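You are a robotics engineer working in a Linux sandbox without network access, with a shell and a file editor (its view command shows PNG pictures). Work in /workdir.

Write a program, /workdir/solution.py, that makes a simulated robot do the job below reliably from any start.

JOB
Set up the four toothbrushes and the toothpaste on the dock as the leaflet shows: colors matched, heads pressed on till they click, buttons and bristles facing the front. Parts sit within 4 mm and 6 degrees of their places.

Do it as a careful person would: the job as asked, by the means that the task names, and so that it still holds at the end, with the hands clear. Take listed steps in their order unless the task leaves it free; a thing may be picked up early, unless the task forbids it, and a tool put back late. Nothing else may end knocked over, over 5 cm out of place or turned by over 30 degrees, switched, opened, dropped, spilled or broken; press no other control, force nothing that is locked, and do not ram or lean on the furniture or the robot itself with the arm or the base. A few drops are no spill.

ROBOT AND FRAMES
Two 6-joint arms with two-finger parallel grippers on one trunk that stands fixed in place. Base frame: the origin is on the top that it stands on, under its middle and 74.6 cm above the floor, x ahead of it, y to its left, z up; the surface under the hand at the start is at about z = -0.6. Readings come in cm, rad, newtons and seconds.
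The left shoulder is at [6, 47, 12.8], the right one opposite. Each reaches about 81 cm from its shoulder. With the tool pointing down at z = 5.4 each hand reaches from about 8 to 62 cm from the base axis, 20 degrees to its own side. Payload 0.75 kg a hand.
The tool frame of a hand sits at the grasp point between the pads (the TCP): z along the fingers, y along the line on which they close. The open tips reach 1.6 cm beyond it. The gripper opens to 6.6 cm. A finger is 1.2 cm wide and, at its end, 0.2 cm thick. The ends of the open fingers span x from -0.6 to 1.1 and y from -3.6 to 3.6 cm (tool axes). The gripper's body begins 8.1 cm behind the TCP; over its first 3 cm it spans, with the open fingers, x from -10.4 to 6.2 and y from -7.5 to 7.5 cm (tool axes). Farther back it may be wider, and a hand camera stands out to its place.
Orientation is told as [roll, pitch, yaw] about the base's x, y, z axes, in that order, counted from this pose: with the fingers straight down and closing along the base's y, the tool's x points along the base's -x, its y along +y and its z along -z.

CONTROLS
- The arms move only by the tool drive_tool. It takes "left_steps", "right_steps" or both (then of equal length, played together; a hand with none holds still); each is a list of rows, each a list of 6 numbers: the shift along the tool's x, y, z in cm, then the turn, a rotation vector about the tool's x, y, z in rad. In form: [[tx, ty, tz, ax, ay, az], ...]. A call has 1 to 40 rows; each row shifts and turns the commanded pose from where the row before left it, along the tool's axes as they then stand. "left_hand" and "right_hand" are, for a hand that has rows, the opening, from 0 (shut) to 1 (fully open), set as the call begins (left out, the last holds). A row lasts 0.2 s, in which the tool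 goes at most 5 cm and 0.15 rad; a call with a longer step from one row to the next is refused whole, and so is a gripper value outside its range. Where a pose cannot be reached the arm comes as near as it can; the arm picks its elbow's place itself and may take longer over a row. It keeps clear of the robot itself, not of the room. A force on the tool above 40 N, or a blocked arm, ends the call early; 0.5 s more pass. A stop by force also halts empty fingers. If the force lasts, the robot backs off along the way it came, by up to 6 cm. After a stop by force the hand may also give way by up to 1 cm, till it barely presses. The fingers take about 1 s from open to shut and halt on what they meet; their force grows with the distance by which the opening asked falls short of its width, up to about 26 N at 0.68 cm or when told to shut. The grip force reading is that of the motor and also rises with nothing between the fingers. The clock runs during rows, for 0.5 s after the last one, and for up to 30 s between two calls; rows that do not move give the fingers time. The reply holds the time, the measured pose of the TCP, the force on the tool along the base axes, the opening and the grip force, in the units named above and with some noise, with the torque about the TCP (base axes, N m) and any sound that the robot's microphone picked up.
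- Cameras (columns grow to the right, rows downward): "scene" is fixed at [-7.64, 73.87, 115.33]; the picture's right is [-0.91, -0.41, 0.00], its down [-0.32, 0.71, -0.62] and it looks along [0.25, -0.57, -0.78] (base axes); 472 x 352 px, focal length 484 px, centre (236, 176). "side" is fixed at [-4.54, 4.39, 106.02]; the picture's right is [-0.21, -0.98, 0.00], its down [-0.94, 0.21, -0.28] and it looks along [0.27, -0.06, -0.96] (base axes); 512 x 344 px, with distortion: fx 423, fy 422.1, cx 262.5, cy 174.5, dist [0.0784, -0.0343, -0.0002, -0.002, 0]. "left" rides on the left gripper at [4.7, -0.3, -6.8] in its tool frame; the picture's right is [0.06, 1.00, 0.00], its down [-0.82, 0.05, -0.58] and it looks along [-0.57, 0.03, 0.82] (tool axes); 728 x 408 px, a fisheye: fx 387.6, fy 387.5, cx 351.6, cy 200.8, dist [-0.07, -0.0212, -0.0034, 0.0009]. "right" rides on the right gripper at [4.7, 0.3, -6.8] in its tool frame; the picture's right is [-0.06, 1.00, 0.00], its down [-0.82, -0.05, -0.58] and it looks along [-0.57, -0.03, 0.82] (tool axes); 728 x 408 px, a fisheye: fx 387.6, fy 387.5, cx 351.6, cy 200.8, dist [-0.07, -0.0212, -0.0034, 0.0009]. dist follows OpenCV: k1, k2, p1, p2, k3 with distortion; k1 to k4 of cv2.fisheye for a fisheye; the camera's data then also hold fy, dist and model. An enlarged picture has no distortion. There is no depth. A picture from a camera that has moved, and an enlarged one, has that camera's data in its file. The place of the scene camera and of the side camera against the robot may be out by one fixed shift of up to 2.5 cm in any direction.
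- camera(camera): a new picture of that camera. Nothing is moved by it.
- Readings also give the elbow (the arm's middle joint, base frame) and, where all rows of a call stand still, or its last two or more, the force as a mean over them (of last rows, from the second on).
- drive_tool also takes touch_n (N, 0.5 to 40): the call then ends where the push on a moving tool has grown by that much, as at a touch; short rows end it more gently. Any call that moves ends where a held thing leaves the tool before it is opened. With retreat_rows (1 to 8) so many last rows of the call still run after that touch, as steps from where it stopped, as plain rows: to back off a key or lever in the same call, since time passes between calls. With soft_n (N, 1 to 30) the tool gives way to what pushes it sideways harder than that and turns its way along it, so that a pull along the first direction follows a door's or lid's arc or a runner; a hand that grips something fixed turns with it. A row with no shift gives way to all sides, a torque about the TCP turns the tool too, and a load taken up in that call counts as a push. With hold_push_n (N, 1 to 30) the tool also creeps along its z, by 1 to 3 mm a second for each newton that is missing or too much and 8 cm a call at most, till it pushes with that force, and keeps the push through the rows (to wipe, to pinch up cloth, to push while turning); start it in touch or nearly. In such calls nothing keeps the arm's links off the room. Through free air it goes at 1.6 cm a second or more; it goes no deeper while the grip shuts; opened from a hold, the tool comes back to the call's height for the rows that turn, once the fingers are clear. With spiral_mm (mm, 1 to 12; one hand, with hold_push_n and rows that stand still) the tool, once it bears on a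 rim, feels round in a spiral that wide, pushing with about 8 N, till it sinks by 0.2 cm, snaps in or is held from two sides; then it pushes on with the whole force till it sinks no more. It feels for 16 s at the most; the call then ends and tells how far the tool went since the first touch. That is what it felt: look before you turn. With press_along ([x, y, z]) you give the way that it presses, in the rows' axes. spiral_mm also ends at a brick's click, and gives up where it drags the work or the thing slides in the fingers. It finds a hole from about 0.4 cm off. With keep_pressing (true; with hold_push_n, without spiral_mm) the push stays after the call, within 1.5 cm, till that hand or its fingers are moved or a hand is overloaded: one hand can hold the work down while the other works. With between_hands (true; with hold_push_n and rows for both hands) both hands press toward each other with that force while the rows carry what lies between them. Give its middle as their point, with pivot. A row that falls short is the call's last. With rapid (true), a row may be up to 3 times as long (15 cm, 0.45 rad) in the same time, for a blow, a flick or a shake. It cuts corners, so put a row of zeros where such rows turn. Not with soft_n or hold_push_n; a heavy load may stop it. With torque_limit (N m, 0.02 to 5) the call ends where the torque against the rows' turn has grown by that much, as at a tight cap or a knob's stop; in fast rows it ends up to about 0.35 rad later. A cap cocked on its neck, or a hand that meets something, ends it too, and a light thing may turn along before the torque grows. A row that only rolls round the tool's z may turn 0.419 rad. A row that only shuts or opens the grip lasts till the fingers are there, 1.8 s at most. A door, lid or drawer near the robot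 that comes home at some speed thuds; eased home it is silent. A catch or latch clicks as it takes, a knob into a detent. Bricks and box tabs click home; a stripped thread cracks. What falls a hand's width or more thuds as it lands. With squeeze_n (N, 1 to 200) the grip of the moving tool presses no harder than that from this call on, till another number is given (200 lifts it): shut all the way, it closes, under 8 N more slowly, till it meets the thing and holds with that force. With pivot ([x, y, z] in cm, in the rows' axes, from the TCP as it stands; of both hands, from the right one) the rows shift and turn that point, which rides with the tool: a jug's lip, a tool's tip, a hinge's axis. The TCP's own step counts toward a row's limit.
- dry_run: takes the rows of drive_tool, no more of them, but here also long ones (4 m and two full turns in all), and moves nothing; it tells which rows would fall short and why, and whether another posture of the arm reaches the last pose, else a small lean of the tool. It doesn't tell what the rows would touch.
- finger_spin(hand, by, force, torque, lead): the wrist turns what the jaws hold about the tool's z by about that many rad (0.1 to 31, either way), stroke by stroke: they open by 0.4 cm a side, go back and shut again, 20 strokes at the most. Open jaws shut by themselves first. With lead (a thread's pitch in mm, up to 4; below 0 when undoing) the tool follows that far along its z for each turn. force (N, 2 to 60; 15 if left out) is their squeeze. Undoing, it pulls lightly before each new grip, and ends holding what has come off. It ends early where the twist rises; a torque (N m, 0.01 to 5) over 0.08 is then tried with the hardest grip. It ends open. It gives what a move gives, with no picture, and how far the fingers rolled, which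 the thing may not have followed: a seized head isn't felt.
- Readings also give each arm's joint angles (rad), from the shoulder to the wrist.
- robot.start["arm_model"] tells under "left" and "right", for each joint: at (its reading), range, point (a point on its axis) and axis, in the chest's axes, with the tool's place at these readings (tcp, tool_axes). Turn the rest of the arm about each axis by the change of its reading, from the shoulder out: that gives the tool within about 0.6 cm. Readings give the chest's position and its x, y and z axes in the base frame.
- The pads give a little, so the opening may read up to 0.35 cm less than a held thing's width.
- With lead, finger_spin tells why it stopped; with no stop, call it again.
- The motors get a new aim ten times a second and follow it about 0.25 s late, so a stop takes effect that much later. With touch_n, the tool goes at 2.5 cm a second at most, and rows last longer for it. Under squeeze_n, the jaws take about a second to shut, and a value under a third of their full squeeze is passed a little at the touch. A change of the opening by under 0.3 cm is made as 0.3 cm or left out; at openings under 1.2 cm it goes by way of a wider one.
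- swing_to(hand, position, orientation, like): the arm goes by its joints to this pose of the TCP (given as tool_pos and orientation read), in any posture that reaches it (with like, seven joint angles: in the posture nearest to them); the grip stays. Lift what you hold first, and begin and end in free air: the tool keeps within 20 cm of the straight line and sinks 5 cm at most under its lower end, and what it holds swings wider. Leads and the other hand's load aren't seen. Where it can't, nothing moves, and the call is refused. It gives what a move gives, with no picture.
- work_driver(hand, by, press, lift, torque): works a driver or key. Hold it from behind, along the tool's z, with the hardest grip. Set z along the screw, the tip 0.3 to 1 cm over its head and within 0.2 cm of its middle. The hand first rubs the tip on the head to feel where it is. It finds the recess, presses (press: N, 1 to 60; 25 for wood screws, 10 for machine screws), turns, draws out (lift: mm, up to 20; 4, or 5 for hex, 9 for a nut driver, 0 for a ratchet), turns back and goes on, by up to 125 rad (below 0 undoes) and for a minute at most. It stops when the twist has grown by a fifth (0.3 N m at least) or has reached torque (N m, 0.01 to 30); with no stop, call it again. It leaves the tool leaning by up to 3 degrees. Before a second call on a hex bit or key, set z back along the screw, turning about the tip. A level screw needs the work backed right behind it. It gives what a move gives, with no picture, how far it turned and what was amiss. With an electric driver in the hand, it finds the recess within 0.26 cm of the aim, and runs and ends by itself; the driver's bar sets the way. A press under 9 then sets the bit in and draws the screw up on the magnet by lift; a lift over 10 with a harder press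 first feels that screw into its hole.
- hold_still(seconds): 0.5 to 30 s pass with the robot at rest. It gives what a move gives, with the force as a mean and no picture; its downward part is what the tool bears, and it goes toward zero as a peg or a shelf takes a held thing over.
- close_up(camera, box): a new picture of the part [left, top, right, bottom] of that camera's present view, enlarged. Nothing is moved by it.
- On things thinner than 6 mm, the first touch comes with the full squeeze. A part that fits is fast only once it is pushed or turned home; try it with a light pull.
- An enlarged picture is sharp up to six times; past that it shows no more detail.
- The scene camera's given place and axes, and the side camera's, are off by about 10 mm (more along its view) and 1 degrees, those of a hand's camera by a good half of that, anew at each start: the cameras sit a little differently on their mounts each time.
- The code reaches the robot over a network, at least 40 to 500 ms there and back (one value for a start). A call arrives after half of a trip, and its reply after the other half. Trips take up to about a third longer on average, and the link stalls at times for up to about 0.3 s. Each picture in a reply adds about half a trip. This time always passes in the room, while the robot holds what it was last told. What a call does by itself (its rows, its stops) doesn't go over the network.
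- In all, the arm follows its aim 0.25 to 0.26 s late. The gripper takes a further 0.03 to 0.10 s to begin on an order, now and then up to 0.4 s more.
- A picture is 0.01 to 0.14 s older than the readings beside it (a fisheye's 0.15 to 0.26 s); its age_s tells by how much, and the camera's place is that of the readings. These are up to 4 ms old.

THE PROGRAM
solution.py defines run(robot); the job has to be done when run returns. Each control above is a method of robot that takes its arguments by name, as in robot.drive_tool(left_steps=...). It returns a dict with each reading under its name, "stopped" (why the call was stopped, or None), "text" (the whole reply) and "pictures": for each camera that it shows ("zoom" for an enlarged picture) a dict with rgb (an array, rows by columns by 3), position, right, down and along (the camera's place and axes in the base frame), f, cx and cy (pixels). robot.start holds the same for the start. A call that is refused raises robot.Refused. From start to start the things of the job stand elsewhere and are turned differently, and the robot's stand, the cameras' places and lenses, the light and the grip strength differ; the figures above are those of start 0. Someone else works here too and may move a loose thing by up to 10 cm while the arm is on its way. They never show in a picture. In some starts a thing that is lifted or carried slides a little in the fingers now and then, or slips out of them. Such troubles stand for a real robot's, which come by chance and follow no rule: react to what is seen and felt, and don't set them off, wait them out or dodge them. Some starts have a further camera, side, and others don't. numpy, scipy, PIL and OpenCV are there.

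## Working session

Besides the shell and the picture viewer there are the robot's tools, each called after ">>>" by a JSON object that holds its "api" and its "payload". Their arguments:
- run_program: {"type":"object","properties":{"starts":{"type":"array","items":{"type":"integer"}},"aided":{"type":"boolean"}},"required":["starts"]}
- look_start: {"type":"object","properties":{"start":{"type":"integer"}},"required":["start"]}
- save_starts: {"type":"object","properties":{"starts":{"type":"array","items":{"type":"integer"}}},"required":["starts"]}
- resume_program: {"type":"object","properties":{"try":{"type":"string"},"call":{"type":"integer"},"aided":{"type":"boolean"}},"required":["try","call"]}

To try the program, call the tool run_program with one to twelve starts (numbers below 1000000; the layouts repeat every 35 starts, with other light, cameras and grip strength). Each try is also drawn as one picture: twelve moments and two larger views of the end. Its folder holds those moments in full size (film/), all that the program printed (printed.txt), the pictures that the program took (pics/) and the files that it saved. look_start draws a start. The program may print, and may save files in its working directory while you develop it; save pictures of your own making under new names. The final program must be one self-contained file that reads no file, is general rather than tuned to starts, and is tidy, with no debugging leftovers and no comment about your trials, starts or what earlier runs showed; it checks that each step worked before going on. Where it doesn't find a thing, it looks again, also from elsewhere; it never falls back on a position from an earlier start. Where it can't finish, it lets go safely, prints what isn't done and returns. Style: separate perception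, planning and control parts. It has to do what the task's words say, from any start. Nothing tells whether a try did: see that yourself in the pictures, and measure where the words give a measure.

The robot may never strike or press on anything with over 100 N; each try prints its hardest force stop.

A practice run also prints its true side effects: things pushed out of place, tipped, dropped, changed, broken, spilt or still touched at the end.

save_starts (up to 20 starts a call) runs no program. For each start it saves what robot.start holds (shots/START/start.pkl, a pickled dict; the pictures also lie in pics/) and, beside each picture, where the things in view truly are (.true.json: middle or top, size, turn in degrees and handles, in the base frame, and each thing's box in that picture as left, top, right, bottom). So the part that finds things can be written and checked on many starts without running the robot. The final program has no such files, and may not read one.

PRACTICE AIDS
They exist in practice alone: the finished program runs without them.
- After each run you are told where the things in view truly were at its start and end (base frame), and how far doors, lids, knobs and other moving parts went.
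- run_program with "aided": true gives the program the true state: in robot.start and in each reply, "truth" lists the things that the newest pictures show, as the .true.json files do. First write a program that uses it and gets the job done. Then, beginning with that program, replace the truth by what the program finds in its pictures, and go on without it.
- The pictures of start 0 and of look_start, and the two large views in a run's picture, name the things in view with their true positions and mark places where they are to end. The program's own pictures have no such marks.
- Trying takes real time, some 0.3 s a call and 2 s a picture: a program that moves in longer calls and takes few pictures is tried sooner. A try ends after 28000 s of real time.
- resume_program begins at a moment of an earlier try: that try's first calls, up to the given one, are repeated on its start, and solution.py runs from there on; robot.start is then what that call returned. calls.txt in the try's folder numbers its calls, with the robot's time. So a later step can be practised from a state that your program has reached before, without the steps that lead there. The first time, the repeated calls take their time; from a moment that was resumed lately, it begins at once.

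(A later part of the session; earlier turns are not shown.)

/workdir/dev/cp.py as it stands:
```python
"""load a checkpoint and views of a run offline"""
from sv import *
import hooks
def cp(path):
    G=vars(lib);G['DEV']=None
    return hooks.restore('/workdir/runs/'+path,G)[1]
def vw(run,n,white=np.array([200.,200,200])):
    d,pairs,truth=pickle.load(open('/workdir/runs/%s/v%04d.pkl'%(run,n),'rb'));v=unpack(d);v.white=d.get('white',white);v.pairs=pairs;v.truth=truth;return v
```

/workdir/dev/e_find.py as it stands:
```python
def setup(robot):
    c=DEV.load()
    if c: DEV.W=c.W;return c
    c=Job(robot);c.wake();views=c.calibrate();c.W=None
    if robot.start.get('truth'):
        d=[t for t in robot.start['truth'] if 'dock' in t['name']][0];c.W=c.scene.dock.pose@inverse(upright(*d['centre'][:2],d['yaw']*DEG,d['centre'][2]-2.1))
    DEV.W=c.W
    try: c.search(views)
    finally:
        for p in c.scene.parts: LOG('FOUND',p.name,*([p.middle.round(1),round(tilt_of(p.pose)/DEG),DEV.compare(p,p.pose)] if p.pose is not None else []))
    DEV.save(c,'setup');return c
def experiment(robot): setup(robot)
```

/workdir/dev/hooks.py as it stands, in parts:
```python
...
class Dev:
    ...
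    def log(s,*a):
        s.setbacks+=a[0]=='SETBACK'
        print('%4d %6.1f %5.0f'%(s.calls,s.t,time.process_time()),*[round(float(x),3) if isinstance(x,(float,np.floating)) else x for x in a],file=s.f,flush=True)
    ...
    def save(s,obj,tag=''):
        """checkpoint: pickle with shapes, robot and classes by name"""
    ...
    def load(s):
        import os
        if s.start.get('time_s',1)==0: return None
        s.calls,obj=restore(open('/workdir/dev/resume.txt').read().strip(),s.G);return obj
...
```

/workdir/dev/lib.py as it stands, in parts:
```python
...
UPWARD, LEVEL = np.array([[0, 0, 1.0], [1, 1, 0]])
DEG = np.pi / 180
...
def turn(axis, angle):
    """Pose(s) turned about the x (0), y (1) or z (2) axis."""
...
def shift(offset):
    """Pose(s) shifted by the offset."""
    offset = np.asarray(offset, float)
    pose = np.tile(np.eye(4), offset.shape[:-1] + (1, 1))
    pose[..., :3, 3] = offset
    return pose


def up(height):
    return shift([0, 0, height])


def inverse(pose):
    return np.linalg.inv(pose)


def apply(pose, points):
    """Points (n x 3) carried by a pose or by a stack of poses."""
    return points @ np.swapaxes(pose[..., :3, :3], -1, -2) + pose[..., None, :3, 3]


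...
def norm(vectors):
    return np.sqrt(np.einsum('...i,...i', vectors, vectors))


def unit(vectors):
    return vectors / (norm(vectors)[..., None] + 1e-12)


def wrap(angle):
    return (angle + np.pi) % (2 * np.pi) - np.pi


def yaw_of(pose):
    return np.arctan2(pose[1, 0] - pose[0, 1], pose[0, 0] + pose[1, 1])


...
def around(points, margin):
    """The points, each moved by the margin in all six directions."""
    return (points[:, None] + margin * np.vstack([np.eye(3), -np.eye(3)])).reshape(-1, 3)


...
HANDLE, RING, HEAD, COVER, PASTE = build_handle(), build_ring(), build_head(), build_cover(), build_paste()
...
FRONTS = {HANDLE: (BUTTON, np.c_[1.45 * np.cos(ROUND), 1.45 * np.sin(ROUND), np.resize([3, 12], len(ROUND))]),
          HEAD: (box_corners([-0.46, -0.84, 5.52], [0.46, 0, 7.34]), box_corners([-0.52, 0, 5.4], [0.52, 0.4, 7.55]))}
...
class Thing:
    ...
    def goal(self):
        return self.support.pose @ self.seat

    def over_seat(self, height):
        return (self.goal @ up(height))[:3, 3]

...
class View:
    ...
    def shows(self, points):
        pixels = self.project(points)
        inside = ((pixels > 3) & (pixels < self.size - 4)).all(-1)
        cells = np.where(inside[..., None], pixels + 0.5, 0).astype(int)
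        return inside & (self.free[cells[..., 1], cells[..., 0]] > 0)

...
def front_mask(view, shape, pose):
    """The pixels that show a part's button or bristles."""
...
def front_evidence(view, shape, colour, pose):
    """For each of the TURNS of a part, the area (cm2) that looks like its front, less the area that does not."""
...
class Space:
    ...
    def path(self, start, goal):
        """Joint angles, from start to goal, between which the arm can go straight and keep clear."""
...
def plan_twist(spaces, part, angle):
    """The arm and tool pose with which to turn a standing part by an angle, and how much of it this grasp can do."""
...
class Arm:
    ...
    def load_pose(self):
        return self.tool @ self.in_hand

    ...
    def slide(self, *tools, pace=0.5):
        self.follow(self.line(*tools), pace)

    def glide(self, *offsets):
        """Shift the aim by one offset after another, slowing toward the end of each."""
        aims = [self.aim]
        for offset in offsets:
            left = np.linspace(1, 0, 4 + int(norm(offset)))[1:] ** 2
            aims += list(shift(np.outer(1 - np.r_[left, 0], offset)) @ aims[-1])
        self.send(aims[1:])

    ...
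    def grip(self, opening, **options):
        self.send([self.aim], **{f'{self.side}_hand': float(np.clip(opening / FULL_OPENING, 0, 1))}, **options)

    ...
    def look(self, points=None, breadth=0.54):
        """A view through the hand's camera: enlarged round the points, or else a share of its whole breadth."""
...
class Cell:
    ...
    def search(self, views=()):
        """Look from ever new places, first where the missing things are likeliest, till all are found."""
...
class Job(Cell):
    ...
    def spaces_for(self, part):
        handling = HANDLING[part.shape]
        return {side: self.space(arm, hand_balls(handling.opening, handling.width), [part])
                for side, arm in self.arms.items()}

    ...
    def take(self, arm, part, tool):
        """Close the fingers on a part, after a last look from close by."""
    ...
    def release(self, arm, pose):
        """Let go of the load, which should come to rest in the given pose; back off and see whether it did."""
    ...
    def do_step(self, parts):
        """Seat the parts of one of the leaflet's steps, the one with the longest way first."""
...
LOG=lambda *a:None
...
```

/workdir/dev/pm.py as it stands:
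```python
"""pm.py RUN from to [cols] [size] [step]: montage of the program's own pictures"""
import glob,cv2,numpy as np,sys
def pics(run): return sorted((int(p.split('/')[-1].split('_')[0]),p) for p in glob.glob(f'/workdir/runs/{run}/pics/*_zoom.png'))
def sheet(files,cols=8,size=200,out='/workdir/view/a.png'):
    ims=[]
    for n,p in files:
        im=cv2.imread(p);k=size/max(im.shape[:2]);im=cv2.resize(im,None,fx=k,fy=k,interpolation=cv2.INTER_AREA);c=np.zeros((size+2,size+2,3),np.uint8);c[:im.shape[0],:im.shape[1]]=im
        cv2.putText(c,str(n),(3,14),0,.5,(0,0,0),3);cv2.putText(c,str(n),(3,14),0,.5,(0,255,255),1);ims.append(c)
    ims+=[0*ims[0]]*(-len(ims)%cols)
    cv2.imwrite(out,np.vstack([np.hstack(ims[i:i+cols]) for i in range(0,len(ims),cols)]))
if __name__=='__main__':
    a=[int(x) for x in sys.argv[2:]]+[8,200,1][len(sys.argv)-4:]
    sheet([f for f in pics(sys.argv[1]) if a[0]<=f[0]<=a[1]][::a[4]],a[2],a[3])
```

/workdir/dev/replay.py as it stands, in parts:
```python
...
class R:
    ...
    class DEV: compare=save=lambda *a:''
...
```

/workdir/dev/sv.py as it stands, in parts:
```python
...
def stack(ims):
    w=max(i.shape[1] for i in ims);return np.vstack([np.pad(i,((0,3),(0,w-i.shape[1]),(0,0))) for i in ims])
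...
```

```bash
cd /workdir
cat > dev/e_phys.py <<'EOF'
exec(open('/workdir/dev/e_find.py').read())
def tr(c,key,near):
    T=[t for t in DEV.truth if key in t['name'] and norm((apply(c.W,np.array([t['centre']]))[0]-near)[:2])<2.5]
    return T[0] if T else None
def state(c,arm,h):
    arm.look(around(h.corners,6));m=h.goal[:3,3]
    a,b,d=tr(c,'handle',m),tr(c,'brush head',m),tr(c,'dock',c.scene.dock.middle)
    return [t and (t['yaw'],t['centre']) for t in (a,b,d)]
def trial(c,head,angle,rise,lean):
    h=head.support
    side,tool,stroke=plan_twist(c.spaces_for(head),head,angle)
    arm=c.arms[side];c.take(arm,head,tool);s0=state(c,arm,h)
    pose=shift(arm.load_pose[:3,3])@turn(2,yaw_of(arm.load_pose));F=h.goal@up(1.4)
    L=F@turn(1,lean*DEG)@inverse(F)
    arc=up(rise)@L@pose@turn(2,np.linspace(0,stroke,4))@inverse(arm.in_hand)
    arm.slide(arc[0],pace=.3);s1=state(c,arm,h);f=arm.force
    arm.slide(*arc[1:],pace=.6);s2=state(c,arm,h);y=yaw_of(inverse(pose)@arm.load_pose)
    if lean: arm.slide(pose@turn(2,stroke)@inverse(arm.in_hand),pace=.3)
    pose[2,3]=head.goal[2,3]
    c.release(arm,pose@turn(2,y));s3=state(c,arm,h)
    LOG('SKEW rise',rise,'lean',lean,'pitch %.0f'%(np.arcsin(-tool[2,2])/DEG),'turned %.1f'%(y/DEG),'handle',[s[0] and s[0][0] for s in(s0,s1,s2,s3)],'head',[s[1] and s[1][0] for s in(s0,s1,s2,s3)],'z',s3[1] and s3[1][1][2],'dock',s3[2],f)
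def height(c,arm,cover):
    arm.look(around(apply(cover.goal,COVER.corners),1));t=tr(c,'cover',cover.goal[:3,3])
    return t and (round(float(apply(c.W,np.array([t['centre']]))[0][2]-cover.goal[2,3]-COVER.height/2),2),t['tilt'])
def covers(c,cover):
    cover.pose=cover.goal
    rng=np.random.default_rng(1)
    for block in range(4):
        cover.setbacks=2*block
        side,tool,stroke=plan_twist(c.spaces_for(cover),cover,.4);arm=c.arms[side];c.take(arm,cover,tool);H=arm.in_hand
        def at(z,a=0,d=(0,0,0)): return shift(cover.over_seat(z))@turn(2,yaw+a)@inverse(H)@shift(d)
        yaw=yaw_of(arm.load_pose);z=height(c,arm,cover)[0];z=.5*(z>.25);LOG('BLOCK','pitch %.0f'%(np.arcsin(-tool[2,2])/DEG))
        for k in range(10):
            drop=[1.1,1.1,1.1,2.2,3.5,.1][rng.integers(6)]
            arm.slide(at(drop+1.5),at(drop),pace=.25);arm.grip(4.3);arm.glide(0*UPWARD);s=height(c,arm,cover);LOG('DROP',drop,s)
            for again in range(4):
                z=.5*(s[0]>.25)
                arm.slide(at(z+1.5),at(z),pace=.3)
                if not z: break
                way='ABDEF'[rng.integers(5)]
                if way=='D':
                    arm.grip(3);arm.slide(at(z,0,(0,.7,0)),at(z,.4,(0,-.7,0)),at(z,.4,(0,.7,0)),at(z,0,(0,-.7,0)),at(z),pace=.3)
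                else:
                    arm.grip(0,squeeze_n=14)
                    if way=='B': arm.slide(at(z-.3),at(z-.45,.2),at(z-.6,.4),pace=.5)
                    if way=='F': arm.slide(at(z-.3),at(z-.45,.2),at(z-.6,.4),at(z-.6,.2),at(z-.6),pace=.5)
                    if way=='E': arm.slide(at(z-.7),pace=.2)
                arm.grip(4.3);arm.glide(0*UPWARD);s=height(c,arm,cover);LOG('REMEDY',way,s)
            arm.grip(0,squeeze_n=14)
        c.release(arm,cover.goal)
def experiment(robot):
    c=setup(robot)
    h,r,head,cover=[s[1] for s in c.scene.steps[:4]]
    for p in (h,r,head): c.do_step([p])
    for k,(rise,lean) in enumerate([(0,0),(-.4,0),(-1,0),(0,2.5),(0,4),(-.4,2.5)]):
        for sign in(1,-1):
            with suppress(Setback): trial(c,head,sign*.25,rise,lean)
    c.do_step([cover])
    covers(c,cover)
EOF
cat dev/build.py | head -40; python3 dev/build.py e_phys
```

```text
import glob,sys,re
src='\n\n'.join(open(f).read() for f in sorted(glob.glob('/workdir/src/*.py')))
open('/workdir/dev/lib.py','w').write(src+'\nLOG=lambda *a:None\nSHOW=lambda *a:None\n')
if 'final' in sys.argv: open('/workdir/solution.py','w').write(re.sub(r'(?m)^ *(LOG|SHOW)\(.*\n','',src))
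elif len(sys.argv)>1:
    open('/workdir/solution.py','w').write(src.replace('def run(robot)','def run_job(robot)')+'\n\n'+open('/workdir/dev/'+sys.argv[1]+'.py').read()+'''
def run(robot):
    import sys,traceback;sys.path.insert(0,'/workdir/dev');import hooks
    dev=hooks.Dev(robot,globals())
    try: experiment(dev)
    except Exception: LOG(traceback.format_exc());print(traceback.format_exc()[-300:])
''')
```

>>> {"api": "run_program", "payload": {"starts": [124,41,8,129], "aided": true}}

```text
start 124: the program ran to its end; ended at 1558 s after 950 calls; force stops 0; side effects: none; picture: runs/050_start124/film.png
truly, at the start (base frame, cm): charging dock middle [38.7, -3.8, 1.5], turned -90.0 degrees; toothbrush handle middle [28.7, 27.6, 6.9], turned -91.0 degrees; marker ring middle [35.3, -37.3, 1.1], turned -91.0 degrees; head cover middle [28.3, -51.7, 3.6], turned -155.0 degrees; toothbrush handle middle [22.3, 11.9, 6.9], turned -127.0 degrees; marker ring middle [35.5, -26.3, 1.1], turned -91.0 degrees; head cover middle [16.6, -35.2, 3.6], turned -45.0 degrees; toothbrush handle middle [29.9, 33.9, 6.9], turned -52.0 degrees; marker ring middle [35.2, -42.8, 1.1], turned -91.0 degrees; head cover middle [17.2, -10.4, 3.6], turned 162.0 degrees; toothbrush handle middle [31.9, 19.6, 6.9], turned -61.0 degrees; marker ring middle [35.4, -31.8, 1.1], turned -91.0 degrees; head cover middle [43.7, -50.4, 3.6], turned 77.0 degrees; toothpaste dispenser middle [52.1, 27.9, 6.5], turned 137.0 degrees; brush head middle [28.7, -30.3, 0.9], turned 179.0 degrees; brush head middle [29.7, -42.7, 4.0], turned -91.0 degrees
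truly, at the end (base frame, cm): charging dock middle [38.7, -3.8, 1.5], turned -90.0 degrees; toothbrush handle middle [28.7, 27.6, 6.9], turned -91.0 degrees; marker ring middle [35.3, -37.3, 1.1], turned -91.0 degrees; head cover middle [28.3, -51.7, 3.6], turned -155.0 degrees; toothbrush handle middle [38.7, 2.7, 8.3], turned -80.0 degrees; marker ring middle [38.7, 2.7, 13.3], turned -6.0 degrees; head cover middle [16.6, -35.2, 3.6], turned -45.0 degrees; toothbrush handle middle [29.9, 33.9, 6.9], turned -52.0 degrees; marker ring middle [35.2, -42.8, 1.1], turned -91.0 degrees; head cover middle [17.2, -10.4, 3.6], turned 162.0 degrees; toothbrush handle middle [31.9, 19.6, 6.9], turned -61.0 degrees; marker ring middle [35.4, -31.8, 1.1], turned -91.0 degrees; head cover middle [38.8, 2.6, 17.9], turned 75.0 degrees; toothpaste dispenser middle [52.1, 27.9, 6.5], turned 137.0 degrees; brush head middle [28.6, -30.2, 0.9], turned 179.0 degrees; brush head middle [38.7, 2.7, 17.5], turned -85.0 degrees

start 41: the program ran to its end; ended at 1607 s after 941 calls; force stops 0; side effects: none; picture: runs/050_start41/film.png
truly, at the start (base frame, cm): charging dock middle [30.3, -9.9, 1.5], turned -67.0 degrees; toothbrush handle middle [10.6, 9.4, 6.9], turned -70.0 degrees; marker ring middle [37.6, -43.0, 1.2], turned -80.0 degrees; head cover middle [6.8, -29.7, 3.6], turned -158.0 degrees; toothbrush handle middle [15.8, 3.2, 6.9], turned -69.0 degrees; marker ring middle [35.8, -32.1, 1.2], turned -80.0 degrees; head cover middle [52.6, -23.2, 3.6], turned -170.0 degrees; toothbrush handle middle [15.5, 13.4, 6.9], turned -96.0 degrees; marker ring middle [38.6, -48.4, 1.2], turned -80.0 degrees; head cover middle [24.1, -55.9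, 3.6], turned 75.0 degrees; toothbrush handle middle [24.7, 19.3, 6.9], turned -118.0 degrees; marker ring middle [36.7, -37.5, 1.2], turned -80.0 degrees; head cover middle [54.4, -45.0, 3.6], turned -174.0 degrees; toothpaste dispenser middle [44.3, -3.3, 6.5], turned -55.0 degrees; brush head middle [32.9, -37.7, 1.0], turned 170.0 degrees; brush head middle [40.7, -59.6, 0.2], turned -1.0 degrees
truly, at the end (base frame, cm): charging dock middle [30.3, -9.9, 1.5], turned -67.0 degrees; toothbrush handle middle [10.6, 9.4, 6.9], turned -70.0 degrees; marker ring middle [37.6, -43.0, 1.2], turned -80.0 degrees; head cover middle [6.8, -29.7, 3.6], turned -158.0 degrees; toothbrush handle middle [27.8, -3.9, 8.3], turned -71.0 degrees; marker ring middle [27.8, -3.9, 13.4], turned -117.0 degrees; head cover middle [27.7, -3.8, 17.9], turned -173.0 degrees; toothbrush handle middle [15.5, 13.4, 6.9], turned -96.0 degrees; marker ring middle [38.6, -48.4, 1.2], turned -80.0 degrees; head cover middle [24.1, -55.9, 3.6], turned 75.0 degrees; toothbrush handle middle [24.7, 19.3, 6.9], turned -118.0 degrees; marker ring middle [36.7, -37.5, 1.2], turned -80.0 degrees; head cover middle [54.4, -45.0, 3.6], turned -174.0 degrees; toothpaste dispenser middle [44.3, -3.3, 6.5], turned -55.0 degrees; brush head middle [32.9, -37.7, 1.0], turned 170.0 degrees; brush head middle [27.8, -3.9, 17.5], turned -60.0 degrees

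start 8: the program ran to its end; ended at 1213 s after 765 calls; force stops 0; side effects: tb cover1 is still touched; picture: runs/050_start8/film.png
truly, at the start (base frame, cm): charging dock middle [18.9, 11.2, 1.8], turned 109.0 degrees; toothbrush handle middle [0.2, 30.0, 7.2], turned -100.0 degrees; marker ring middle [34.3, -22.3, 1.4], turned -80.0 degrees; head cover middle [10.1, -0.1, 3.9], turned 1.0 degrees; toothbrush handle middle [2.4, 19.4, 7.2], turned -40.0 degrees; marker ring middle [32.5, -11.4, 1.4], turned -80.0 degrees; head cover middle [40.4, -24.5, 4.7], turned -173.0 degrees; toothbrush handle middle [14.8, 32.5, 7.2], turned -66.0 degrees; marker ring middle [35.2, -27.7, 1.4], turned -80.0 degrees; head cover middle [21.1, -25.8, 3.9], turned -158.0 degrees; toothbrush handle middle [6.7, 32.2, 7.2], turned -67.0 degrees; marker ring middle [33.4, -16.9, 1.4], turned -80.0 degrees; head cover middle [33.1, 1.4, 3.9], turned -145.0 degrees; toothpaste dispenser middle [4.8, 13.8, 6.8], turned -86.0 degrees; brush head middle [28.0, -17.8, 4.3], turned -80.0 degrees; brush head middle [21.2, -31.8, 0.4], turned 46.0 degrees
truly, at the end (base frame, cm): charging dock middle [18.9, 11.2, 1.8], turned 109.0 degrees; toothbrush handle middle [0.2, 30.0, 7.2], turned -100.0 degrees; marker ring middle [34.3, -22.3, 1.4], turned -80.0 degrees; head cover middle [10.1, -0.1, 3.9], turned 1.0 degrees; toothbrush handle middle [20.9, 5.0, 8.6], turned 52.0 degrees; marker ring middle [20.9, 4.9, 13.6], turned -177.0 degrees; head cover middle [20.9, 4.9, 18.3], turned -146.0 degrees; toothbrush handle middle [14.8, 32.5, 7.2], turned -66.0 degrees; marker ring middle [35.2, -27.7, 1.4], turned -80.0 degrees; head cover middle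 [21.1, -25.8, 3.9], turned -158.0 degrees; toothbrush handle middle [6.7, 32.2, 7.2], turned -67.0 degrees; marker ring middle [33.4, -16.9, 1.4], turned -80.0 degrees; head cover middle [33.1, 1.4, 3.9], turned -145.0 degrees; toothpaste dispenser middle [4.8, 13.8, 6.8], turned -86.0 degrees; brush head middle [28.0, -17.8, 4.3], turned -80.0 degrees; brush head middle [20.9, 4.9, 17.8], turned 76.0 degrees
^^^^^^^^^^^^^^^
  File "solution.py", line 1616, in slide
    self.follow(self.line(*tools), pace)
                ~~~~~~~~~^^^^^^^^
  File "solution.py", line 1612, in line
    raise Setback(f'the {self.side} arm cannot go straight there')
<run_path>.Setback: the right arm cannot go straight there

start 129: the program ran to its end; ended at 933 s after 634 calls; force stops 0; side effects: none; picture: runs/050_start129/film.png
truly, at the start (base frame, cm): charging dock middle [37.2, 5.9, 1.6], turned -94.0 degrees; toothbrush handle middle [34.5, 41.7, 7.0], turned -130.0 degrees; marker ring middle [30.5, -26.5, 1.3], turned -97.0 degrees; head cover middle [52.6, -20.5, 3.7], turned 32.0 degrees; toothbrush handle middle [19.2, 24.9, 7.0], turned -118.0 degrees; marker ring middle [31.9, -15.6, 1.3], turned -97.0 degrees; head cover middle [44.9, -29.9, 3.7], turned -87.0 degrees; toothbrush handle middle [30.8, 33.9, 7.0], turned -84.0 degrees; marker ring middle [29.8, -31.9, 1.3], turned -97.0 degrees; head cover middle [11.5, -16.0, 3.7], turned -144.0 degrees; toothbrush handle middle [40.5, 26.2, 7.0], turned -70.0 degrees; marker ring middle [31.2, -21.0, 1.3], turned -97.0 degrees; head cover middle [47.0, -6.5, 3.7], turned -68.0 degrees; toothpaste dispenser middle [47.6, 33.6, 6.6], turned 166.0 degrees; brush head middle [25.8, -20.3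, 4.1], turned -97.0 degrees; brush head middle [22.9, -31.0, 0.9], turned 117.0 degrees
truly, at the end (base frame, cm): charging dock middle [37.2, 5.9, 1.6], turned -94.0 degrees; toothbrush handle middle [34.5, 41.7, 7.0], turned -130.0 degrees; marker ring middle [30.5, -26.5, 1.3], turned -97.0 degrees; head cover middle [37.8, 12.4, 18.0], turned -29.0 degrees; toothbrush handle middle [37.7, 12.4, 8.4], turned -97.0 degrees; marker ring middle [37.7, 12.5, 13.5], turned -14.0 degrees; head cover middle [44.9, -29.9, 3.7], turned -87.0 degrees; toothbrush handle middle [30.8, 33.9, 7.0], turned -84.0 degrees; marker ring middle [29.8, -31.9, 1.3], turned -97.0 degrees; head cover middle [11.5, -16.0, 3.7], turned -144.0 degrees; toothbrush handle middle [40.5, 26.2, 7.0], turned -70.0 degrees; marker ring middle [31.2, -21.0, 1.3], turned -97.0 degrees; head cover middle [47.0, -6.5, 3.7], turned -68.0 degrees; toothpaste dispenser middle [47.6, 33.6, 6.6], turned 166.0 degrees; brush head middle [25.8, -20.3, 4.1], turned -97.0 degrees; brush head middle [37.7, 12.4, 17.6], turned -93.0 degrees
^^
  File "solution.py", line 1442, in plan_twist
    tools = part.pose @ TURNS[:, None] @ handling.grasps[handling.usual]
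            ~~~~~~~~~~^~~~~~~~~~~~~~~~
ValueError: matmul: Input operand 0 does not have enough dimensions (has 0, gufunc core with signature (n?,k),(k,m?)->(n?,m?) requires 1)
```

```bash
cd /workdir; for s in 124 41 8 129; do echo == $s; grep SKEW runs/050_start$s/log.txt | cut -c24-200 | sed 's/dock (.*)//; s/\.0\b//g'; grep -E "BLOCK|DROP|REMEDY" runs/050_start$s/log.txt | cut -c19- | sed 's/DROP/D/; s/REMEDY/   R/; s/, /,/' | tr '\n' ';' | sed 's/BLOCK/\nBLOCK/g'; echo; done
```

```text
== 124
rise 0 lean 0 pitch 75 turned 14.4 handle [-90, -90, -76, -76] head [-91, -91, -76, -76] z 17.5  [17.9, -20.9, 5.8]
rise 0 lean 0 pitch 75 turned -14.5 handle [-76, -76, -90, -90] head [-76, -76, -91, -91] z 17.5  [16.4, -19.9, 5.2]
rise -0.4 lean 0 pitch 60 turned 14.5 handle [-92, -92, -80, -80] head [-93, -93, -78, -78] z 17.5  [14, 17.7, 4.3]
rise -0.4 lean 0 pitch 77 turned -14.4 handle [-80, -80, -92, -90] head [-79, -79, -93, -91] z 17.5  [12.7, -22.5, 7.6]
rise -1 lean 0 pitch 75 turned 13.9 handle [-90, -90, -84, -84] head [-91, -91, -78, -77] z 17.5  [14.4, -15.3, 11.3]
rise -1 lean 0 pitch 60 turned -13.8 handle [-85, -84, -90, -90] head [-79, -79, -93, -93] z 17.5  [8.3, 8.9, 14.8]
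rise 0 lean 2.5 pitch 60 turned 14.4 handle [-90, -90, -78, -78] head [-92, -92, -78, -78] z 17.5  [6.7, -4.6, 8.3]
rise 0 lean 2.5 pitch 60 turned -14.1 handle [-77, -77, -91, -91] head [-78, -78, -92, -92] z 17.5  [11.1, 18.7, 3.3]
rise 0 lean 4 pitch 75 turned 14.2 handle [-91, -91, -87, -87] head [-92, -92, -78, -78] z 17.5  [-14.7, 18.6, -8]
rise 0 lean 4 pitch 61 turned -14.3 handle [-88, -88, -92, -93] head [-80, -79, -90, -90] z 17.5  [-10.5, 22.8, -6]
rise -0.4 lean 2.5 pitch 60 turned 14.2 handle [-93, -93, -80, -79] head [-90, -90, -76, -75] z 17.5  [10, 18.5, 5.2]
rise -0.4 lean 2.5 pitch 75 turned -14.2 handle [-77, -77, -81, -82] head [-73, -72, -86, -86] z 17.5  [-12, 16.4, -0.6]

BLOCK pitch 58;D 1.1 (-0.11,0);D 2.2 (-0.11,0);D 3.5 (-0.11,0);D 0.1 (0.59,1);   R A (0.59,1);   R A (0.59,1);   R F (-0.11,0);D 0.1 (0.59,1);   R B (0.59,0);   R B (-0.11,0);D 0.1 (0.49,1);   R D (-0.11,0);D 1.1 (0.49,2);   R F (-0.11,0);D 1.1 (0.59,2);   R D (-0.11,0);D 2.2 (0.49,2);   R D (-0.11,0);D 1.1 (-0.11,0);
BLOCK pitch 71;D 1.1 (0.54,1);   R F (0.64,1);   R E (0.64,1);   R F (0.54,2);   R D (-0.06,0);D 3.5 (-0.06,0);D 1.1 (-0.06,0);D 1.1 (-0.06,0);D 3.5 (-0.06,0);D 1.1 (-0.06,0);D 1.1 (-0.06,0);D 1.1 (0.54,3);   R D (-0.06,0);D 0.1 (0.64,2);   R A (0.64,1);   R B (0.64,1);   R D (-0.06,0);D 0.1 (-0.06,0);
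BLOCK pitch 58;D 1.1 (0.6,1);   R D (-0.1,0);D 1.1 (0.5,3);   R A (-0.1,0);D 3.5 (-0.1,0);D 1.1 (0.5,3);   R B (-0.1,0);D 1.1 (0.6,2);   R D (-0.1,0);D 1.1 (-0.1,0);D 0.1 (0.5,2);   R E (-0.1,0);D 0.1 (0.6,0);   R A (-0.1,0);D 3.5 (0.5,3);   R B (-0.1,0);D 2.2 (-0.1,0);
BLOCK pitch 59;D 0.1 (0.51,3);   R B (-0.09,0);D 3.5 (0.61,0);   R A (0.61,1);   R B (0.61,1);   R F (0.61,0);   R D (-0.09,0);D 2.2 (-0.09,0);D 1.1 (0.61,0);   R A (0.61,0);   R D (-0.09,0);D 2.2 (0.51,3);   R D (-0.09,0);D 3.5 (0.61,1);   R B (0.61,1);   R E (-0.09,0);D 3.5 (0.51,3);   R F (-0.09,0);D 1.1 (-0.09,0);D 1.1 (0.61,2);   R E (0.51,2);   R D (-0.09,0);D 0.1 (0.61,0);   R D (-0.09,0);
== 41
rise 0 lean 0 pitch 77 turned 14.4 handle [-67, -67, -53, -53] head [-68, -67, -53, -53] z 17.5  [4.5, 11, -0.2]
rise 0 lean 0 pitch 75 turned -14.2 handle [-53, -54, -68, -68] head [-54, -54, -68, -68] z 17.5  [10, -19.4, 3.9]
rise -0.4 lean 0 pitch 74 turned 14 handle [-67, -67, -57, -57] head [-67, -67, -53, -53] z 17.5  [8.9, 13.3, 6.2]
rise -0.4 lean 0 pitch 74 turned -14 handle [-57, -57, -68, -68] head [-53, -53, -67, -67] z 17.5  [9.7, -18, 7.4]
rise -1 lean 0 pitch 75 turned 13.5 handle [-68, -68, -63, -63] head [-67, -67, -53, -54] z 17.5  [6.9, 10.1, 9.8]
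rise -1 lean 0 pitch 75 turned -14.1 handle [-63, -63, -72, -72] head [-54, -54, -68, -68] z 17.5  [5.6, 8.3, 18.6]
rise 0 lean 2.5 pitch 75 turned 14.2 handle [-72, -72, -59, -59] head [-68, -68, -54, -54] z 17.5  [-9, 19.8, -2.1]
rise 0 lean 2.5 pitch 75 turned -14.1 handle [-59, -59, -73, -73] head [-54, -54, -68, -68] z 17.5  [11.8, 15.3, 5.1]
rise 0 lean 4 pitch 59 turned 14.1 handle [-73, -73, -72, -72] head [-68, -69, -54, -54] z 17.5  [-13.3, 21.1, -5.6]
rise 0 lean 4 pitch 60 turned -14.2 handle [-71, -71, -72, -73] head [-53, -54, -68, -68] z 17.5  [-9.4, 15.9, -0.2]
rise -0.4 lean 2.5 pitch 60 turned 14.2 handle [-73, -73, -71, -71] head [-68, -68, -53, -53] z 17.5  [-9.7, 16.1, -0.4]
rise -0.4 lean 2.5 pitch 60 turned -14 handle [-71, -72, -76, -77] head [-54, -54, -68, -68] z 17.5  [-7.5, 14.3, 0.4]

BLOCK pitch 70;D 1.1 (0.57,2);   R D (-0.13,0);D 3.5 (-0.13,0);D 0.1 (-0.13,0);D 1.1 (-0.13,0);D 1.1 (0.57,0);   R F (0.57,2);   R F (0.57,1);   R B (0.57,0);   R B (0.57,3);D 0.1 (-0.13,0);D 1.1 (-0.13,0);D 1.1 (-0.13,0);D 3.5 (2.07,1);   R B (-0.13,0);D 1.1 (0.57,0);   R E (-0.13,0);
BLOCK pitch 70;D 2.2 (0.61,1);   R A (0.61,1);   R A (0.61,0);   R F (0.61,1);   R E (0.61,3);D 0.1 (0.61,2);   R D (-0.09,0);D 3.5 (0.61,3);   R B (-0.09,0);D 1.1 (-0.09,0);D 3.5 (0.61,1);   R A (0.61,0);   R B (0.61,0);   R A (0.61,1);   R D (-0.09,0);D 0.1 (-0.09,0);D 1.1 (-0.09,0);D 1.1 (0.61,1);   R D (-0.09,0);D 0.1 (0.61,2);   R B (0.61,0);   R D (-0.09,0);D 1.1 (0.61,1);   R A (0.61,1);   R E (0.61,2);   R A (0.61,2);   R B (0.61,1);
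BLOCK pitch 69;D 1.1 (-0.1,0);D 1.1 (0.6,3);   R A (0.6,3);   R F (-0.1,0);D 3.5 (-0.1,0);D 0.1 (0.6,1);   R A (0.6,3);   R E (-0.1,0);D 1.1 (0.6,3);   R D (-0.1,0);D 0.1 (0.6,0);   R B (-0.1,0);D 3.5 (-0.1,0);D 1.1 (-0.1,0);D 1.1 (-0.1,0);D 0.1 (-0.1,0);
BLOCK pitch 71;D 1.1 (0.65,2);   R D (-0.05,0);D 1.1 (0.65,2);   R A (0.65,3);   R D (-0.05,0);D 2.2 (-0.05,0);D 1.1 (0.65,2);   R E (-0.05,0);D 1.1 (0.65,2);   R E (0.65,3);   R E (-0.05,0);D 0.1 (0.65,2);   R D (-0.05,0);D 1.1 (-0.05,0);D 3.5 (0.65,2);   R D (-0.05,0);D 0.1 (-0.05,0);D 1.1 (-0.05,0);
== 8
rise 0 lean 0 pitch 74 turned 14.1 handle [72, 72, 86, 86] head [73, 73, 87, 87] z 17.8  [-4.3, -16.2, 0.9]
rise 0 lean 0 pitch 76 turned -13.8 handle [86, 86, 72, 72] head [87, 87, 74, 74] z 17.8  [7.7, -15, 3.6]
rise -0.4 lean 0 pitch 75 turned 13.8 handle [72, 72, 78, 78] head [73, 73, 87, 87] z 17.8  [2, -6.9, 11.8]
rise -0.4 lean 0 pitch 60 turned -14.2 handle [78, 77, 64, 64] head [86, 86, 72, 72] z 17.8  [11, 19.5, 6.6]
rise -1 lean 0 pitch 60 turned 13.4 handle [63, 63, 65, 65] head [72, 71, 84, 84] z 17.8  [1, 1.8, 12.5]
rise -1 lean 0 pitch 75 turned -14 handle [65, 65, 60, 60] head [84, 85, 71, 71] z 17.8  [-4.6, -12, 7.6]
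rise 0 lean 2.5 pitch 75 turned 14.3 handle [60, 60, 74, 74] head [71, 70, 85, 85] z 17.8  [-4, -17.6, 0.1]
rise 0 lean 2.5 pitch 60 turned -14.1 handle [74, 74, 60, 60] head [85, 85, 71, 71] z 17.8  [-8.5, -19.3, -4.4]
rise 0 lean 4 pitch 60 turned 13.7 handle [59, 59, 64, 64] head [70, 69, 83, 84] z 17.8  [-5.3, -16.6, -0.5]
rise 0 lean 4 pitch 60 turned -14.7 handle [63, 62, 60, 61] head [83, 82, 70, 71] z 17.8  [-7.2, -16.6, -0.6]
rise -0.4 lean 2.5 pitch 60 turned 13.8 handle [60, 59, 60, 60] head [70, 70, 84, 84] z 17.8  [-4.2, -13.9, 1.2]
rise -0.4 lean 2.5 pitch 60 turned -14.5 handle [63, 61, 49, 49] head [87, 86, 73, 73] z 17.8  [-5.7, -15.7, 0.4]

BLOCK pitch 71;D 1.1 (-0.19,0);D 2.2 (-0.19,0);D 3.5 (-0.19,0);D 0.1 (0.51,0);   R A (0.51,0);   R A (0.51,0);   R F (-0.19,0);D 0.1 (0.41,2);   R B (-0.19,0);D 1.1 (-0.19,0);D 0.1 (-0.19,0);D 1.1 (-0.19,0);D 1.1 (-0.19,0);D 3.5 (0.41,3);   R B (-0.19,0);
BLOCK pitch 81;D 1.1 (0.51,2);   R E (0.51,2);   R D (-0.09,0);D 1.1 (-0.09,0);D 1.1 (-0.09,0);D 0.1 (0.51,3);   R E (0.51,3);   R F (-0.09,0);D 2.2 (0.51,2);   R F (0.51,2);   R B (0.61,0);   R D (0.61,0);   R E (-0.09,0);D 1.1 (-0.09,0);D 1.1 (0.51,3);   R A (0.51,1);   R D (-0.09,0);D 0.1 (-0.09,0);D 1.1 (-0.09,0);D 1.1 (0.51,3);   R D (-0.09,0);
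BLOCK pitch 78;D 0.1 (-0.18,0);D 1.1 (-0.18,0);D 2.2 (-0.18,0);D 1.1 (-0.18,0);D 1.1 (-0.18,0);rop+1.5),at(drop),pace=.25);arm.grip(4.3);arm.glide(0*UPWARD);s=height(c,arm,cover);LOG('D',drop,s);
== 129
rise 0 lean 0 pitch 60 turned 14.1 handle [-92, -92, -79, -79] head [-94, -93, -80, -80] z 17.7  [7.5, -11.1, 0.8]
rise 0 lean 0 pitch 75 turned -14.2 handle [-80, -80, -93, -93] head [-80, -80, -94, -94] z 17.7  [-7.2, 11.3, -0.2]
rise -0.4 lean 0 pitch 75 turned 14.2 handle [-93, -94, -81, -81] head [-94, -94, -80, -80] z 17.7  [4.9, -5.5, 12.4]
rise -0.4 lean 0 pitch 75 turned -14 handle [-81, -81, -92, -92] head [-80, -80, -94, -94] z 17.6  [-7.6, 9.9, 0.3]
rise -1 lean 0 pitch 75 turned 13.7 handle [-93, -93, -88, -88] head [-95, -95, -81, -81] z 17.6  [4.8, -7.6, 17.2]
rise -1 lean 0 pitch 75 turned -14 handle [-88, -88, -93, -94] head [-81, -81, -95, -96] z 17.6  [3.5, -4.8, 17.4]
rise 0 lean 2.5 pitch 75 turned 14.3 handle [-94, -94, -80, -80] head [-96, -96, -82, -82] z 17.6  [-8.8, 11.3, -0.8]
rise 0 lean 2.5 pitch 75 turned -14.1 handle [-80, -80, -94, -94] head [-82, -82, -96, -96] z 17.6  [-8.5, 14.4, -3.5]
rise 0 lean 4 pitch 75 turned 14.4 handle [-94, -95, -93, -92] head [-96, -96, -82, -81] z 17.6  [-13.4, 14.1, -0.5]
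rise 0 lean 4 pitch 75 turned -13.8 handle [-93, -94, -95, -95] head [-82, -82, -96, -97] z 17.7  [-10.7, 12, -4]
rise -0.4 lean 2.5 pitch 75 turned 14.4 handle [-94, -94, -93, -93] head [-96, -95, -81, -81] z 17.6  [-9.8, 9.8, 0]
rise -0.4 lean 2.5 pitch 75 turned -13.6 handle [-93, -94, -98, -99] head [-82, -82, -95, -96] z 17.6  [-1.9, 2.8, 6.2]

BLOCK pitch 71;D 1.1 (0.54,2);   R D (0.54,0);   R E (0.54,2);   R F (-0.16,0);D 1.1 (-0.16,0);D 1.1 (-0.16,0);D 3.5 (0.54,2);   R F (-0.16,0);D 1.1 (-0.16,0);D 1.1 (0.54,3);   R F (-0.16,0);D 1.1 (0.54,1);   R B (-0.16,0);D 3.5 (0.54,2);   R B (-0.16,0);D 1.1 (0.54,2);   R E (0.54,3);   R D (-0.16,0);D 1.1 (0.54,2);   R A (-0.16,0);
```

```bash
cd /workdir
cd dev; cat > tuft.py <<'EOF'
from cp import *
import glob,re,os
def cases():
    for f in sorted(glob.glob('/workdir/runs/0[345]*/log.txt')):
        run=f.split('/')[3]
        if int(run[:3])<35: continue
        for l in open(f):
            m=re.search(r'^ *(\d+).*  refit (\w+) head (\S+) (\S+) .*tilt (\S+) \| T .* tilt (\S+) dyaw (\S+)',l)
            if m and float(m[3])>.55 and os.path.exists(f'/workdir/runs/{run}/v{int(m[1]):04d}.pkl'): yield run,int(m[1]),m[2],float(m[7])
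if __name__=='__main__':
    out=[]
    for run,n,colour,d in cases():
        v=vw(run,n);P=[p for s,p in v.pairs if s=='head']
        if not P: continue
        P=P[0]@turn(2,d*DEG);patch=apply(P,FRONTS[HEAD][0]);x,y,z=unit(v.eye-patch.mean(0))@P[:3,:3]
        if z<.3 or not v.shows(patch).all(): continue
        out.append((run,n,colour,P,np.arctan2(x,-y)/DEG,np.arcsin(z)/DEG,np.arccos(-y)/DEG,front_evidence(v,HEAD,colour,P)))
    pickle.dump(out,open('/tmp/tuft.pkl','wb'));print(len(out))
EOF
time python3 tuft.py
```

```text
1013
real	0m46.619s
user	0m40.340s
sys	0m4.268s
```

```bash
cd /workdir/dev; cat > tuft2.py <<'EOF'
from cp import *
C=pickle.load(open('/tmp/tuft.pkl','rb'))
def wide(view,pose,span):
    rows, columns = np.nonzero(front_mask(view, HEAD, pose))
    if len(rows)<10: return 0,0
    if not hasattr(view,'g'):
        grey = cv2.GaussianBlur(view.rgb.astype(np.float32).sum(2), (0, 0), 1);view.g=cv2.Scharr(grey, -1, 1, 0),cv2.Scharr(grey, -1, 0, 1)
    rows,columns=rows[::3],columns[::3]
    slopes = np.stack([view.g[0][rows, columns], view.g[1][rows, columns]], 1)
    flat = (np.c_[columns, rows] - view.centre) / view.f
    planes = unit(np.c_[slopes, -(slopes * flat).sum(1)]) @ (view.back @ pose)[:3, :3]
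    angles = np.arange(-span, span, 0.5) * DEG
    askew = planes[:, :2] @ [-np.sin(angles), np.cos(angles)]
    w=np.sqrt(norm(slopes));s=w@np.exp(-0.5 * (askew / 0.05) ** 2)/w.sum()
    return angles[np.argmax(s)]/DEG,s.max()
R=[]
for run,n,colour,P,az,el,fr,ev in C:
    v=vw(run,n);b=np.argmax(ev+0.01*sum(np.roll(ev,i) for i in range(-8,9)));e=wrap(b*10*DEG)/DEG
    row=[az,el,fr,e,ev[b]]
    for e0 in (0,e,30,-30,50,-50):
        for span in(20,60):
            a,s=wide(v,P@turn(2,e0*DEG),span);row+=[e0+a,s]
    R.append(row)
np.save('/tmp/tuft.npy',R)
EOF
time python3 tuft2.py; python3 - <<'EOF'
import numpy as np
np.set_printoptions(precision=2,suppress=True,linewidth=200)
R=np.load('/tmp/tuft.npy');az,el,fr,e,ev=R[:,:5].T;A=R[:,5:].reshape(-1,6,2,2)
for e0,e1 in((17,24),(24,32),(32,45),(45,60),(60,75),(75,91)):
  for f0,f1 in((0,30),(30,39),(39,50),(50,70),(70,114),(114,135),(135,181)):
    k=(el>=e0)&(el<e1)&(fr>=f0)&(fr<f1)
    if k.sum()>2:
        print('el',e0,'fr',f0,'n %3d'%k.sum(),'coarse>15: %.2f >35 %.2f'%((abs(e[k])>15).mean(),(abs(e[k])>35).mean()),'| ok(20)',(abs(A[k,:2,0,0])<2.5).mean(0),'ok(60)',(abs(A[k,:,1,0])<2.5).mean(0),'share ok',np.percentile(A[k,0,0,1],[2,50]),'bogus',np.percentile(A[k,4:,0,1],[50,98]))
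EOF
```

```text
el 17 fr 0 n  30 coarse>15: 0.00 >35 0.00 | ok(20) [0.7 0.7] ok(60) [0.7  0.7  0.43 0.53 0.37 0.47] share ok [0.17 0.21] bogus [0.08 0.12]
el 17 fr 30 n  10 coarse>15: 0.10 >35 0.00 | ok(20) [0.5 0.5] ok(60) [0.5 0.5 0.5 0.5 0.2 0.4] share ok [0.19 0.21] bogus [0.06 0.24]
el 17 fr 39 n   8 coarse>15: 0.50 >35 0.00 | ok(20) [1.   0.88] ok(60) [1.   1.   1.   0.88 1.   0.38] share ok [0.18 0.25] bogus [0.1  0.28]
el 17 fr 50 n  33 coarse>15: 0.09 >35 0.00 | ok(20) [0.79 0.85] ok(60) [0.79 0.85 0.76 0.58 0.61 0.58] share ok [0.15 0.24] bogus [0.11 0.26]
el 17 fr 70 n  51 coarse>15: 0.00 >35 0.00 | ok(20) [0.98 0.98] ok(60) [0.98 0.98 0.98 0.82 0.94 0.63] share ok [0.22 0.34] bogus [0.04 0.23]
el 17 fr 114 n  21 coarse>15: 0.05 >35 0.00 | ok(20) [0.81 0.81] ok(60) [0.81 0.81 0.76 0.86 0.24 0.86] share ok [0.23 0.34] bogus [0.04 0.11]
el 17 fr 135 n  28 coarse>15: 0.00 >35 0.00 | ok(20) [0.79 0.93] ok(60) [0.79 0.93 0.32 0.36 0.32 0.29] share ok [0.24 0.37] bogus [0.04 0.63]
el 24 fr 0 n  18 coarse>15: 0.00 >35 0.00 | ok(20) [0.94 0.94] ok(60) [0.94 0.94 0.83 0.56 0.61 0.5 ] share ok [0.16 0.21] bogus [0.07 0.09]
el 24 fr 30 n  31 coarse>15: 0.06 >35 0.00 | ok(20) [1.   0.94] ok(60) [0.97 0.97 0.77 0.9  0.68 0.55] share ok [0.14 0.21] bogus [0.06 0.17]
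el 24 fr 39 n  19 coarse>15: 0.00 >35 0.00 | ok(20) [0.95 0.95] ok(60) [0.95 0.95 0.84 0.95 0.74 0.53] share ok [0.16 0.2 ] bogus [0.1  0.25]
el 24 fr 50 n  33 coarse>15: 0.18 >35 0.00 | ok(20) [0.94 0.94] ok(60) [0.94 0.94 0.91 0.91 0.91 0.91] share ok [0.17 0.24] bogus [0.09 0.23]
el 24 fr 70 n  44 coarse>15: 0.00 >35 0.00 | ok(20) [0.98 0.98] ok(60) [0.98 0.98 0.98 0.95 0.84 0.8 ] share ok [0.26 0.37] bogus [0.03 0.15]
el 24 fr 135 n  12 coarse>15: 0.00 >35 0.00 | ok(20) [0.75 0.92] ok(60) [0.67 0.75 0.08 0.25 0.08 0.17] share ok [0.17 0.33] bogus [0.03 0.32]
el 32 fr 30 n  21 coarse>15: 0.00 >35 0.00 | ok(20) [0.86 0.86] ok(60) [0.86 0.86 0.67 0.62 0.67 0.62] share ok [0.14 0.21] bogus [0.07 0.1 ]
el 32 fr 39 n 157 coarse>15: 0.01 >35 0.01 | ok(20) [1.   0.99] ok(60) [1.   1.   0.94 0.84 0.87 0.76] share ok [0.16 0.21] bogus [0.06 0.12]
el 32 fr 50 n 103 coarse>15: 0.07 >35 0.02 | ok(20) [0.99 0.97] ok(60) [0.99 0.98 0.96 0.99 0.93 0.97] share ok [0.17 0.24] bogus [0.06 0.19]
el 32 fr 70 n  86 coarse>15: 0.00 >35 0.00 | ok(20) [1. 1.] ok(60) [1. 1. 1. 1. 1. 1.] share ok [0.24 0.37] bogus [0.02 0.15]
el 32 fr 114 n  50 coarse>15: 0.08 >35 0.04 | ok(20) [0.98 0.9 ] ok(60) [0.98 0.98 0.98 0.98 0.84 0.92] share ok [0.28 0.5 ] bogus [0.02 0.27]
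el 32 fr 135 n  38 coarse>15: 0.03 >35 0.00 | ok(20) [1. 1.] ok(60) [1.   1.   0.74 0.76 0.32 0.5 ] share ok [0.36 0.5 ] bogus [0.03 0.15]
el 45 fr 39 n  14 coarse>15: 0.00 >35 0.00 | ok(20) [1. 1.] ok(60) [1.   1.   1.   0.93 1.   0.93] share ok [0.19 0.22] bogus [0.07 0.09]
el 45 fr 50 n  89 coarse>15: 0.02 >35 0.01 | ok(20) [1.   0.99] ok(60) [1.   1.   1.   1.   0.98 0.99] share ok [0.16 0.24] bogus [0.06 0.15]
el 45 fr 70 n  38 coarse>15: 0.00 >35 0.00 | ok(20) [1. 1.] ok(60) [1. 1. 1. 1. 1. 1.] share ok [0.23 0.32] bogus [0.02 0.12]
el 45 fr 114 n  16 coarse>15: 0.00 >35 0.00 | ok(20) [1. 1.] ok(60) [1.   1.   0.94 1.   0.62 1.  ] share ok [0.43 0.49] bogus [0.02 0.18]
el 60 fr 50 n   7 coarse>15: 0.00 >35 0.00 | ok(20) [1. 1.] ok(60) [1. 1. 1. 1. 1. 1.] share ok [0.22 0.27] bogus [0.04 0.09]
el 60 fr 70 n  23 coarse>15: 0.13 >35 0.09 | ok(20) [1.   0.87] ok(60) [1. 1. 1. 1. 1. 1.] share ok [0.23 0.29] bogus [0.03 0.08]
el 75 fr 70 n  30 coarse>15: 0.30 >35 0.20 | ok(20) [1.   0.73] ok(60) [1.   0.93 1.   1.   1.   1.  ] share ok [0.19 0.34] bogus [0.02 0.05]
real	1m37.913s
user	3m2.630s
sys	0m2.943s
```

```bash
cd /workdir; cat dev/ed.py; grep -n "sight(" src/*.py | cut -c1-170; sed -n 1,30p src/00_geometry.py; grep -n "^def vantages" -A22 src/50_paths.py
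```

```text
def sub(f,a,b):
    import glob
    f=glob.glob('/workdir/src/%s*'%f)[0] if '/' not in f else f
    s=open(f).read();assert s.count(a)==1,(f,s.count(a),a);open(f,'w').write(s.replace(a,b))
def cut(f,a,b,new):
    import glob
    f=glob.glob('/workdir/src/%s*'%f)[0] if '/' not in f else f
    s=open(f).read();i=s.index(a);j=s.index(b,i+1) if b else len(s);open(f,'w').write(s[:i]+new+s[j:])
src/80_job.py:151:        arm = self.sight(part, corners, degrees=(62, 90))
src/80_job.py:196:        arm = self.sight(None, around((place + 2 * UPWARD)[None], 2), np.r_[RANDOM.normal(size=2), 1.5], (0, 10))
src/80_job.py:260:    def sight(self, thing, points, side=UPWARD, degrees=(0, 180), near=None):
src/80_job.py:293:            arm = self.sight(thing, thing.corners, side, degrees)
src/80_job.py:316:            arm = self.sight(cover, cover.corners, sign * cover.pose[:3, 2] + 0.9 * UPWARD, (0, 10))
src/80_job.py:331:            arm = self.sight(part, around(apply(part.pose, FRONTS[shape][0]), 0.8), side, degrees)
src/90_job.py:144:        self.sight(part.support, part.mouth, near=arm.true.angles(tool_for(hover)))
"""Set up the toothbrush station: handles, rings, heads, covers and toothpaste, in the leaflet's order.

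The file has five parts: geometry and models, perception, planning, control and the job itself.
Lengths are in cm, angles in rad.  A pose is a 4x4 matrix.  A part's frame has its origin in the
middle of its foot, z up its axis and -y toward its front (button, bristles, the dock's FRONT).
"""
from collections import deque
from contextlib import suppress
from copy import copy
from functools import cached_property

import cv2
import numpy as np
from scipy.optimize import least_squares
from scipy.sparse.csgraph import dijkstra
from scipy.spatial.transform import Rotation

cv2.setNumThreads(1)
UPWARD, LEVEL = np.array([[0, 0, 1.0], [1, 1, 0]])
DEG = np.pi / 180
RANDOM = np.random.default_rng(1)


class Setback(Exception):
    """A step did not work out; the caller looks again and tries anew."""


class Stuck(Exception):
    """More tries will not help."""

93:def vantages(space, targets, distances, elevations):
94-    """Random postures with room round the arm, from which its camera looks roughly at one of the targets."""
95-    found, count = np.zeros((0, 6)), 1500
96-    for stretch in (1, 1, 1.2, 1.5):
97-        camera = (shift(RANDOM.choice(targets, count)) @ turn(2, RANDOM.uniform(-np.pi, np.pi, count))
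98-                  @ turn(0, np.pi / 2 + RANDOM.uniform(*elevations, count) * DEG)
99-                  @ turn(2, RANDOM.normal(0, 0.45, count))
100-                  @ shift(on_axis(-stretch * RANDOM.uniform(*distances, count)))
101-                  @ turn(0, RANDOM.normal(-0.12, 0.15, count)) @ turn(1, RANDOM.normal(0, 0.2, count)))
102-        q = space.kinematics.angles(camera @ inverse(space.kinematics.mount))
103-        found = np.vstack([found, q[space.room(q) > 2]])
104-        if len(found) > 150 / stretch ** 4:
105-            break
106-    return found
107-
108-
109-def stand_offs(space, q):
110-    """Random postures near q, with room round the arm, that keep a load nearly as upright."""
111-    count = 900
112-    moves = shift(RANDOM.normal([0, 0, 1], [10, 10, 3], (count, 3)) * RANDOM.uniform(0.3, 1.1, (count, 1)))
113-    q = space.kinematics.angles(moves @ space.kinematics.tool(q) @ turn(1, RANDOM.uniform(-0.15, 0.15, count)))
114-    return q[space.room(q) > 1.5]
115-
```

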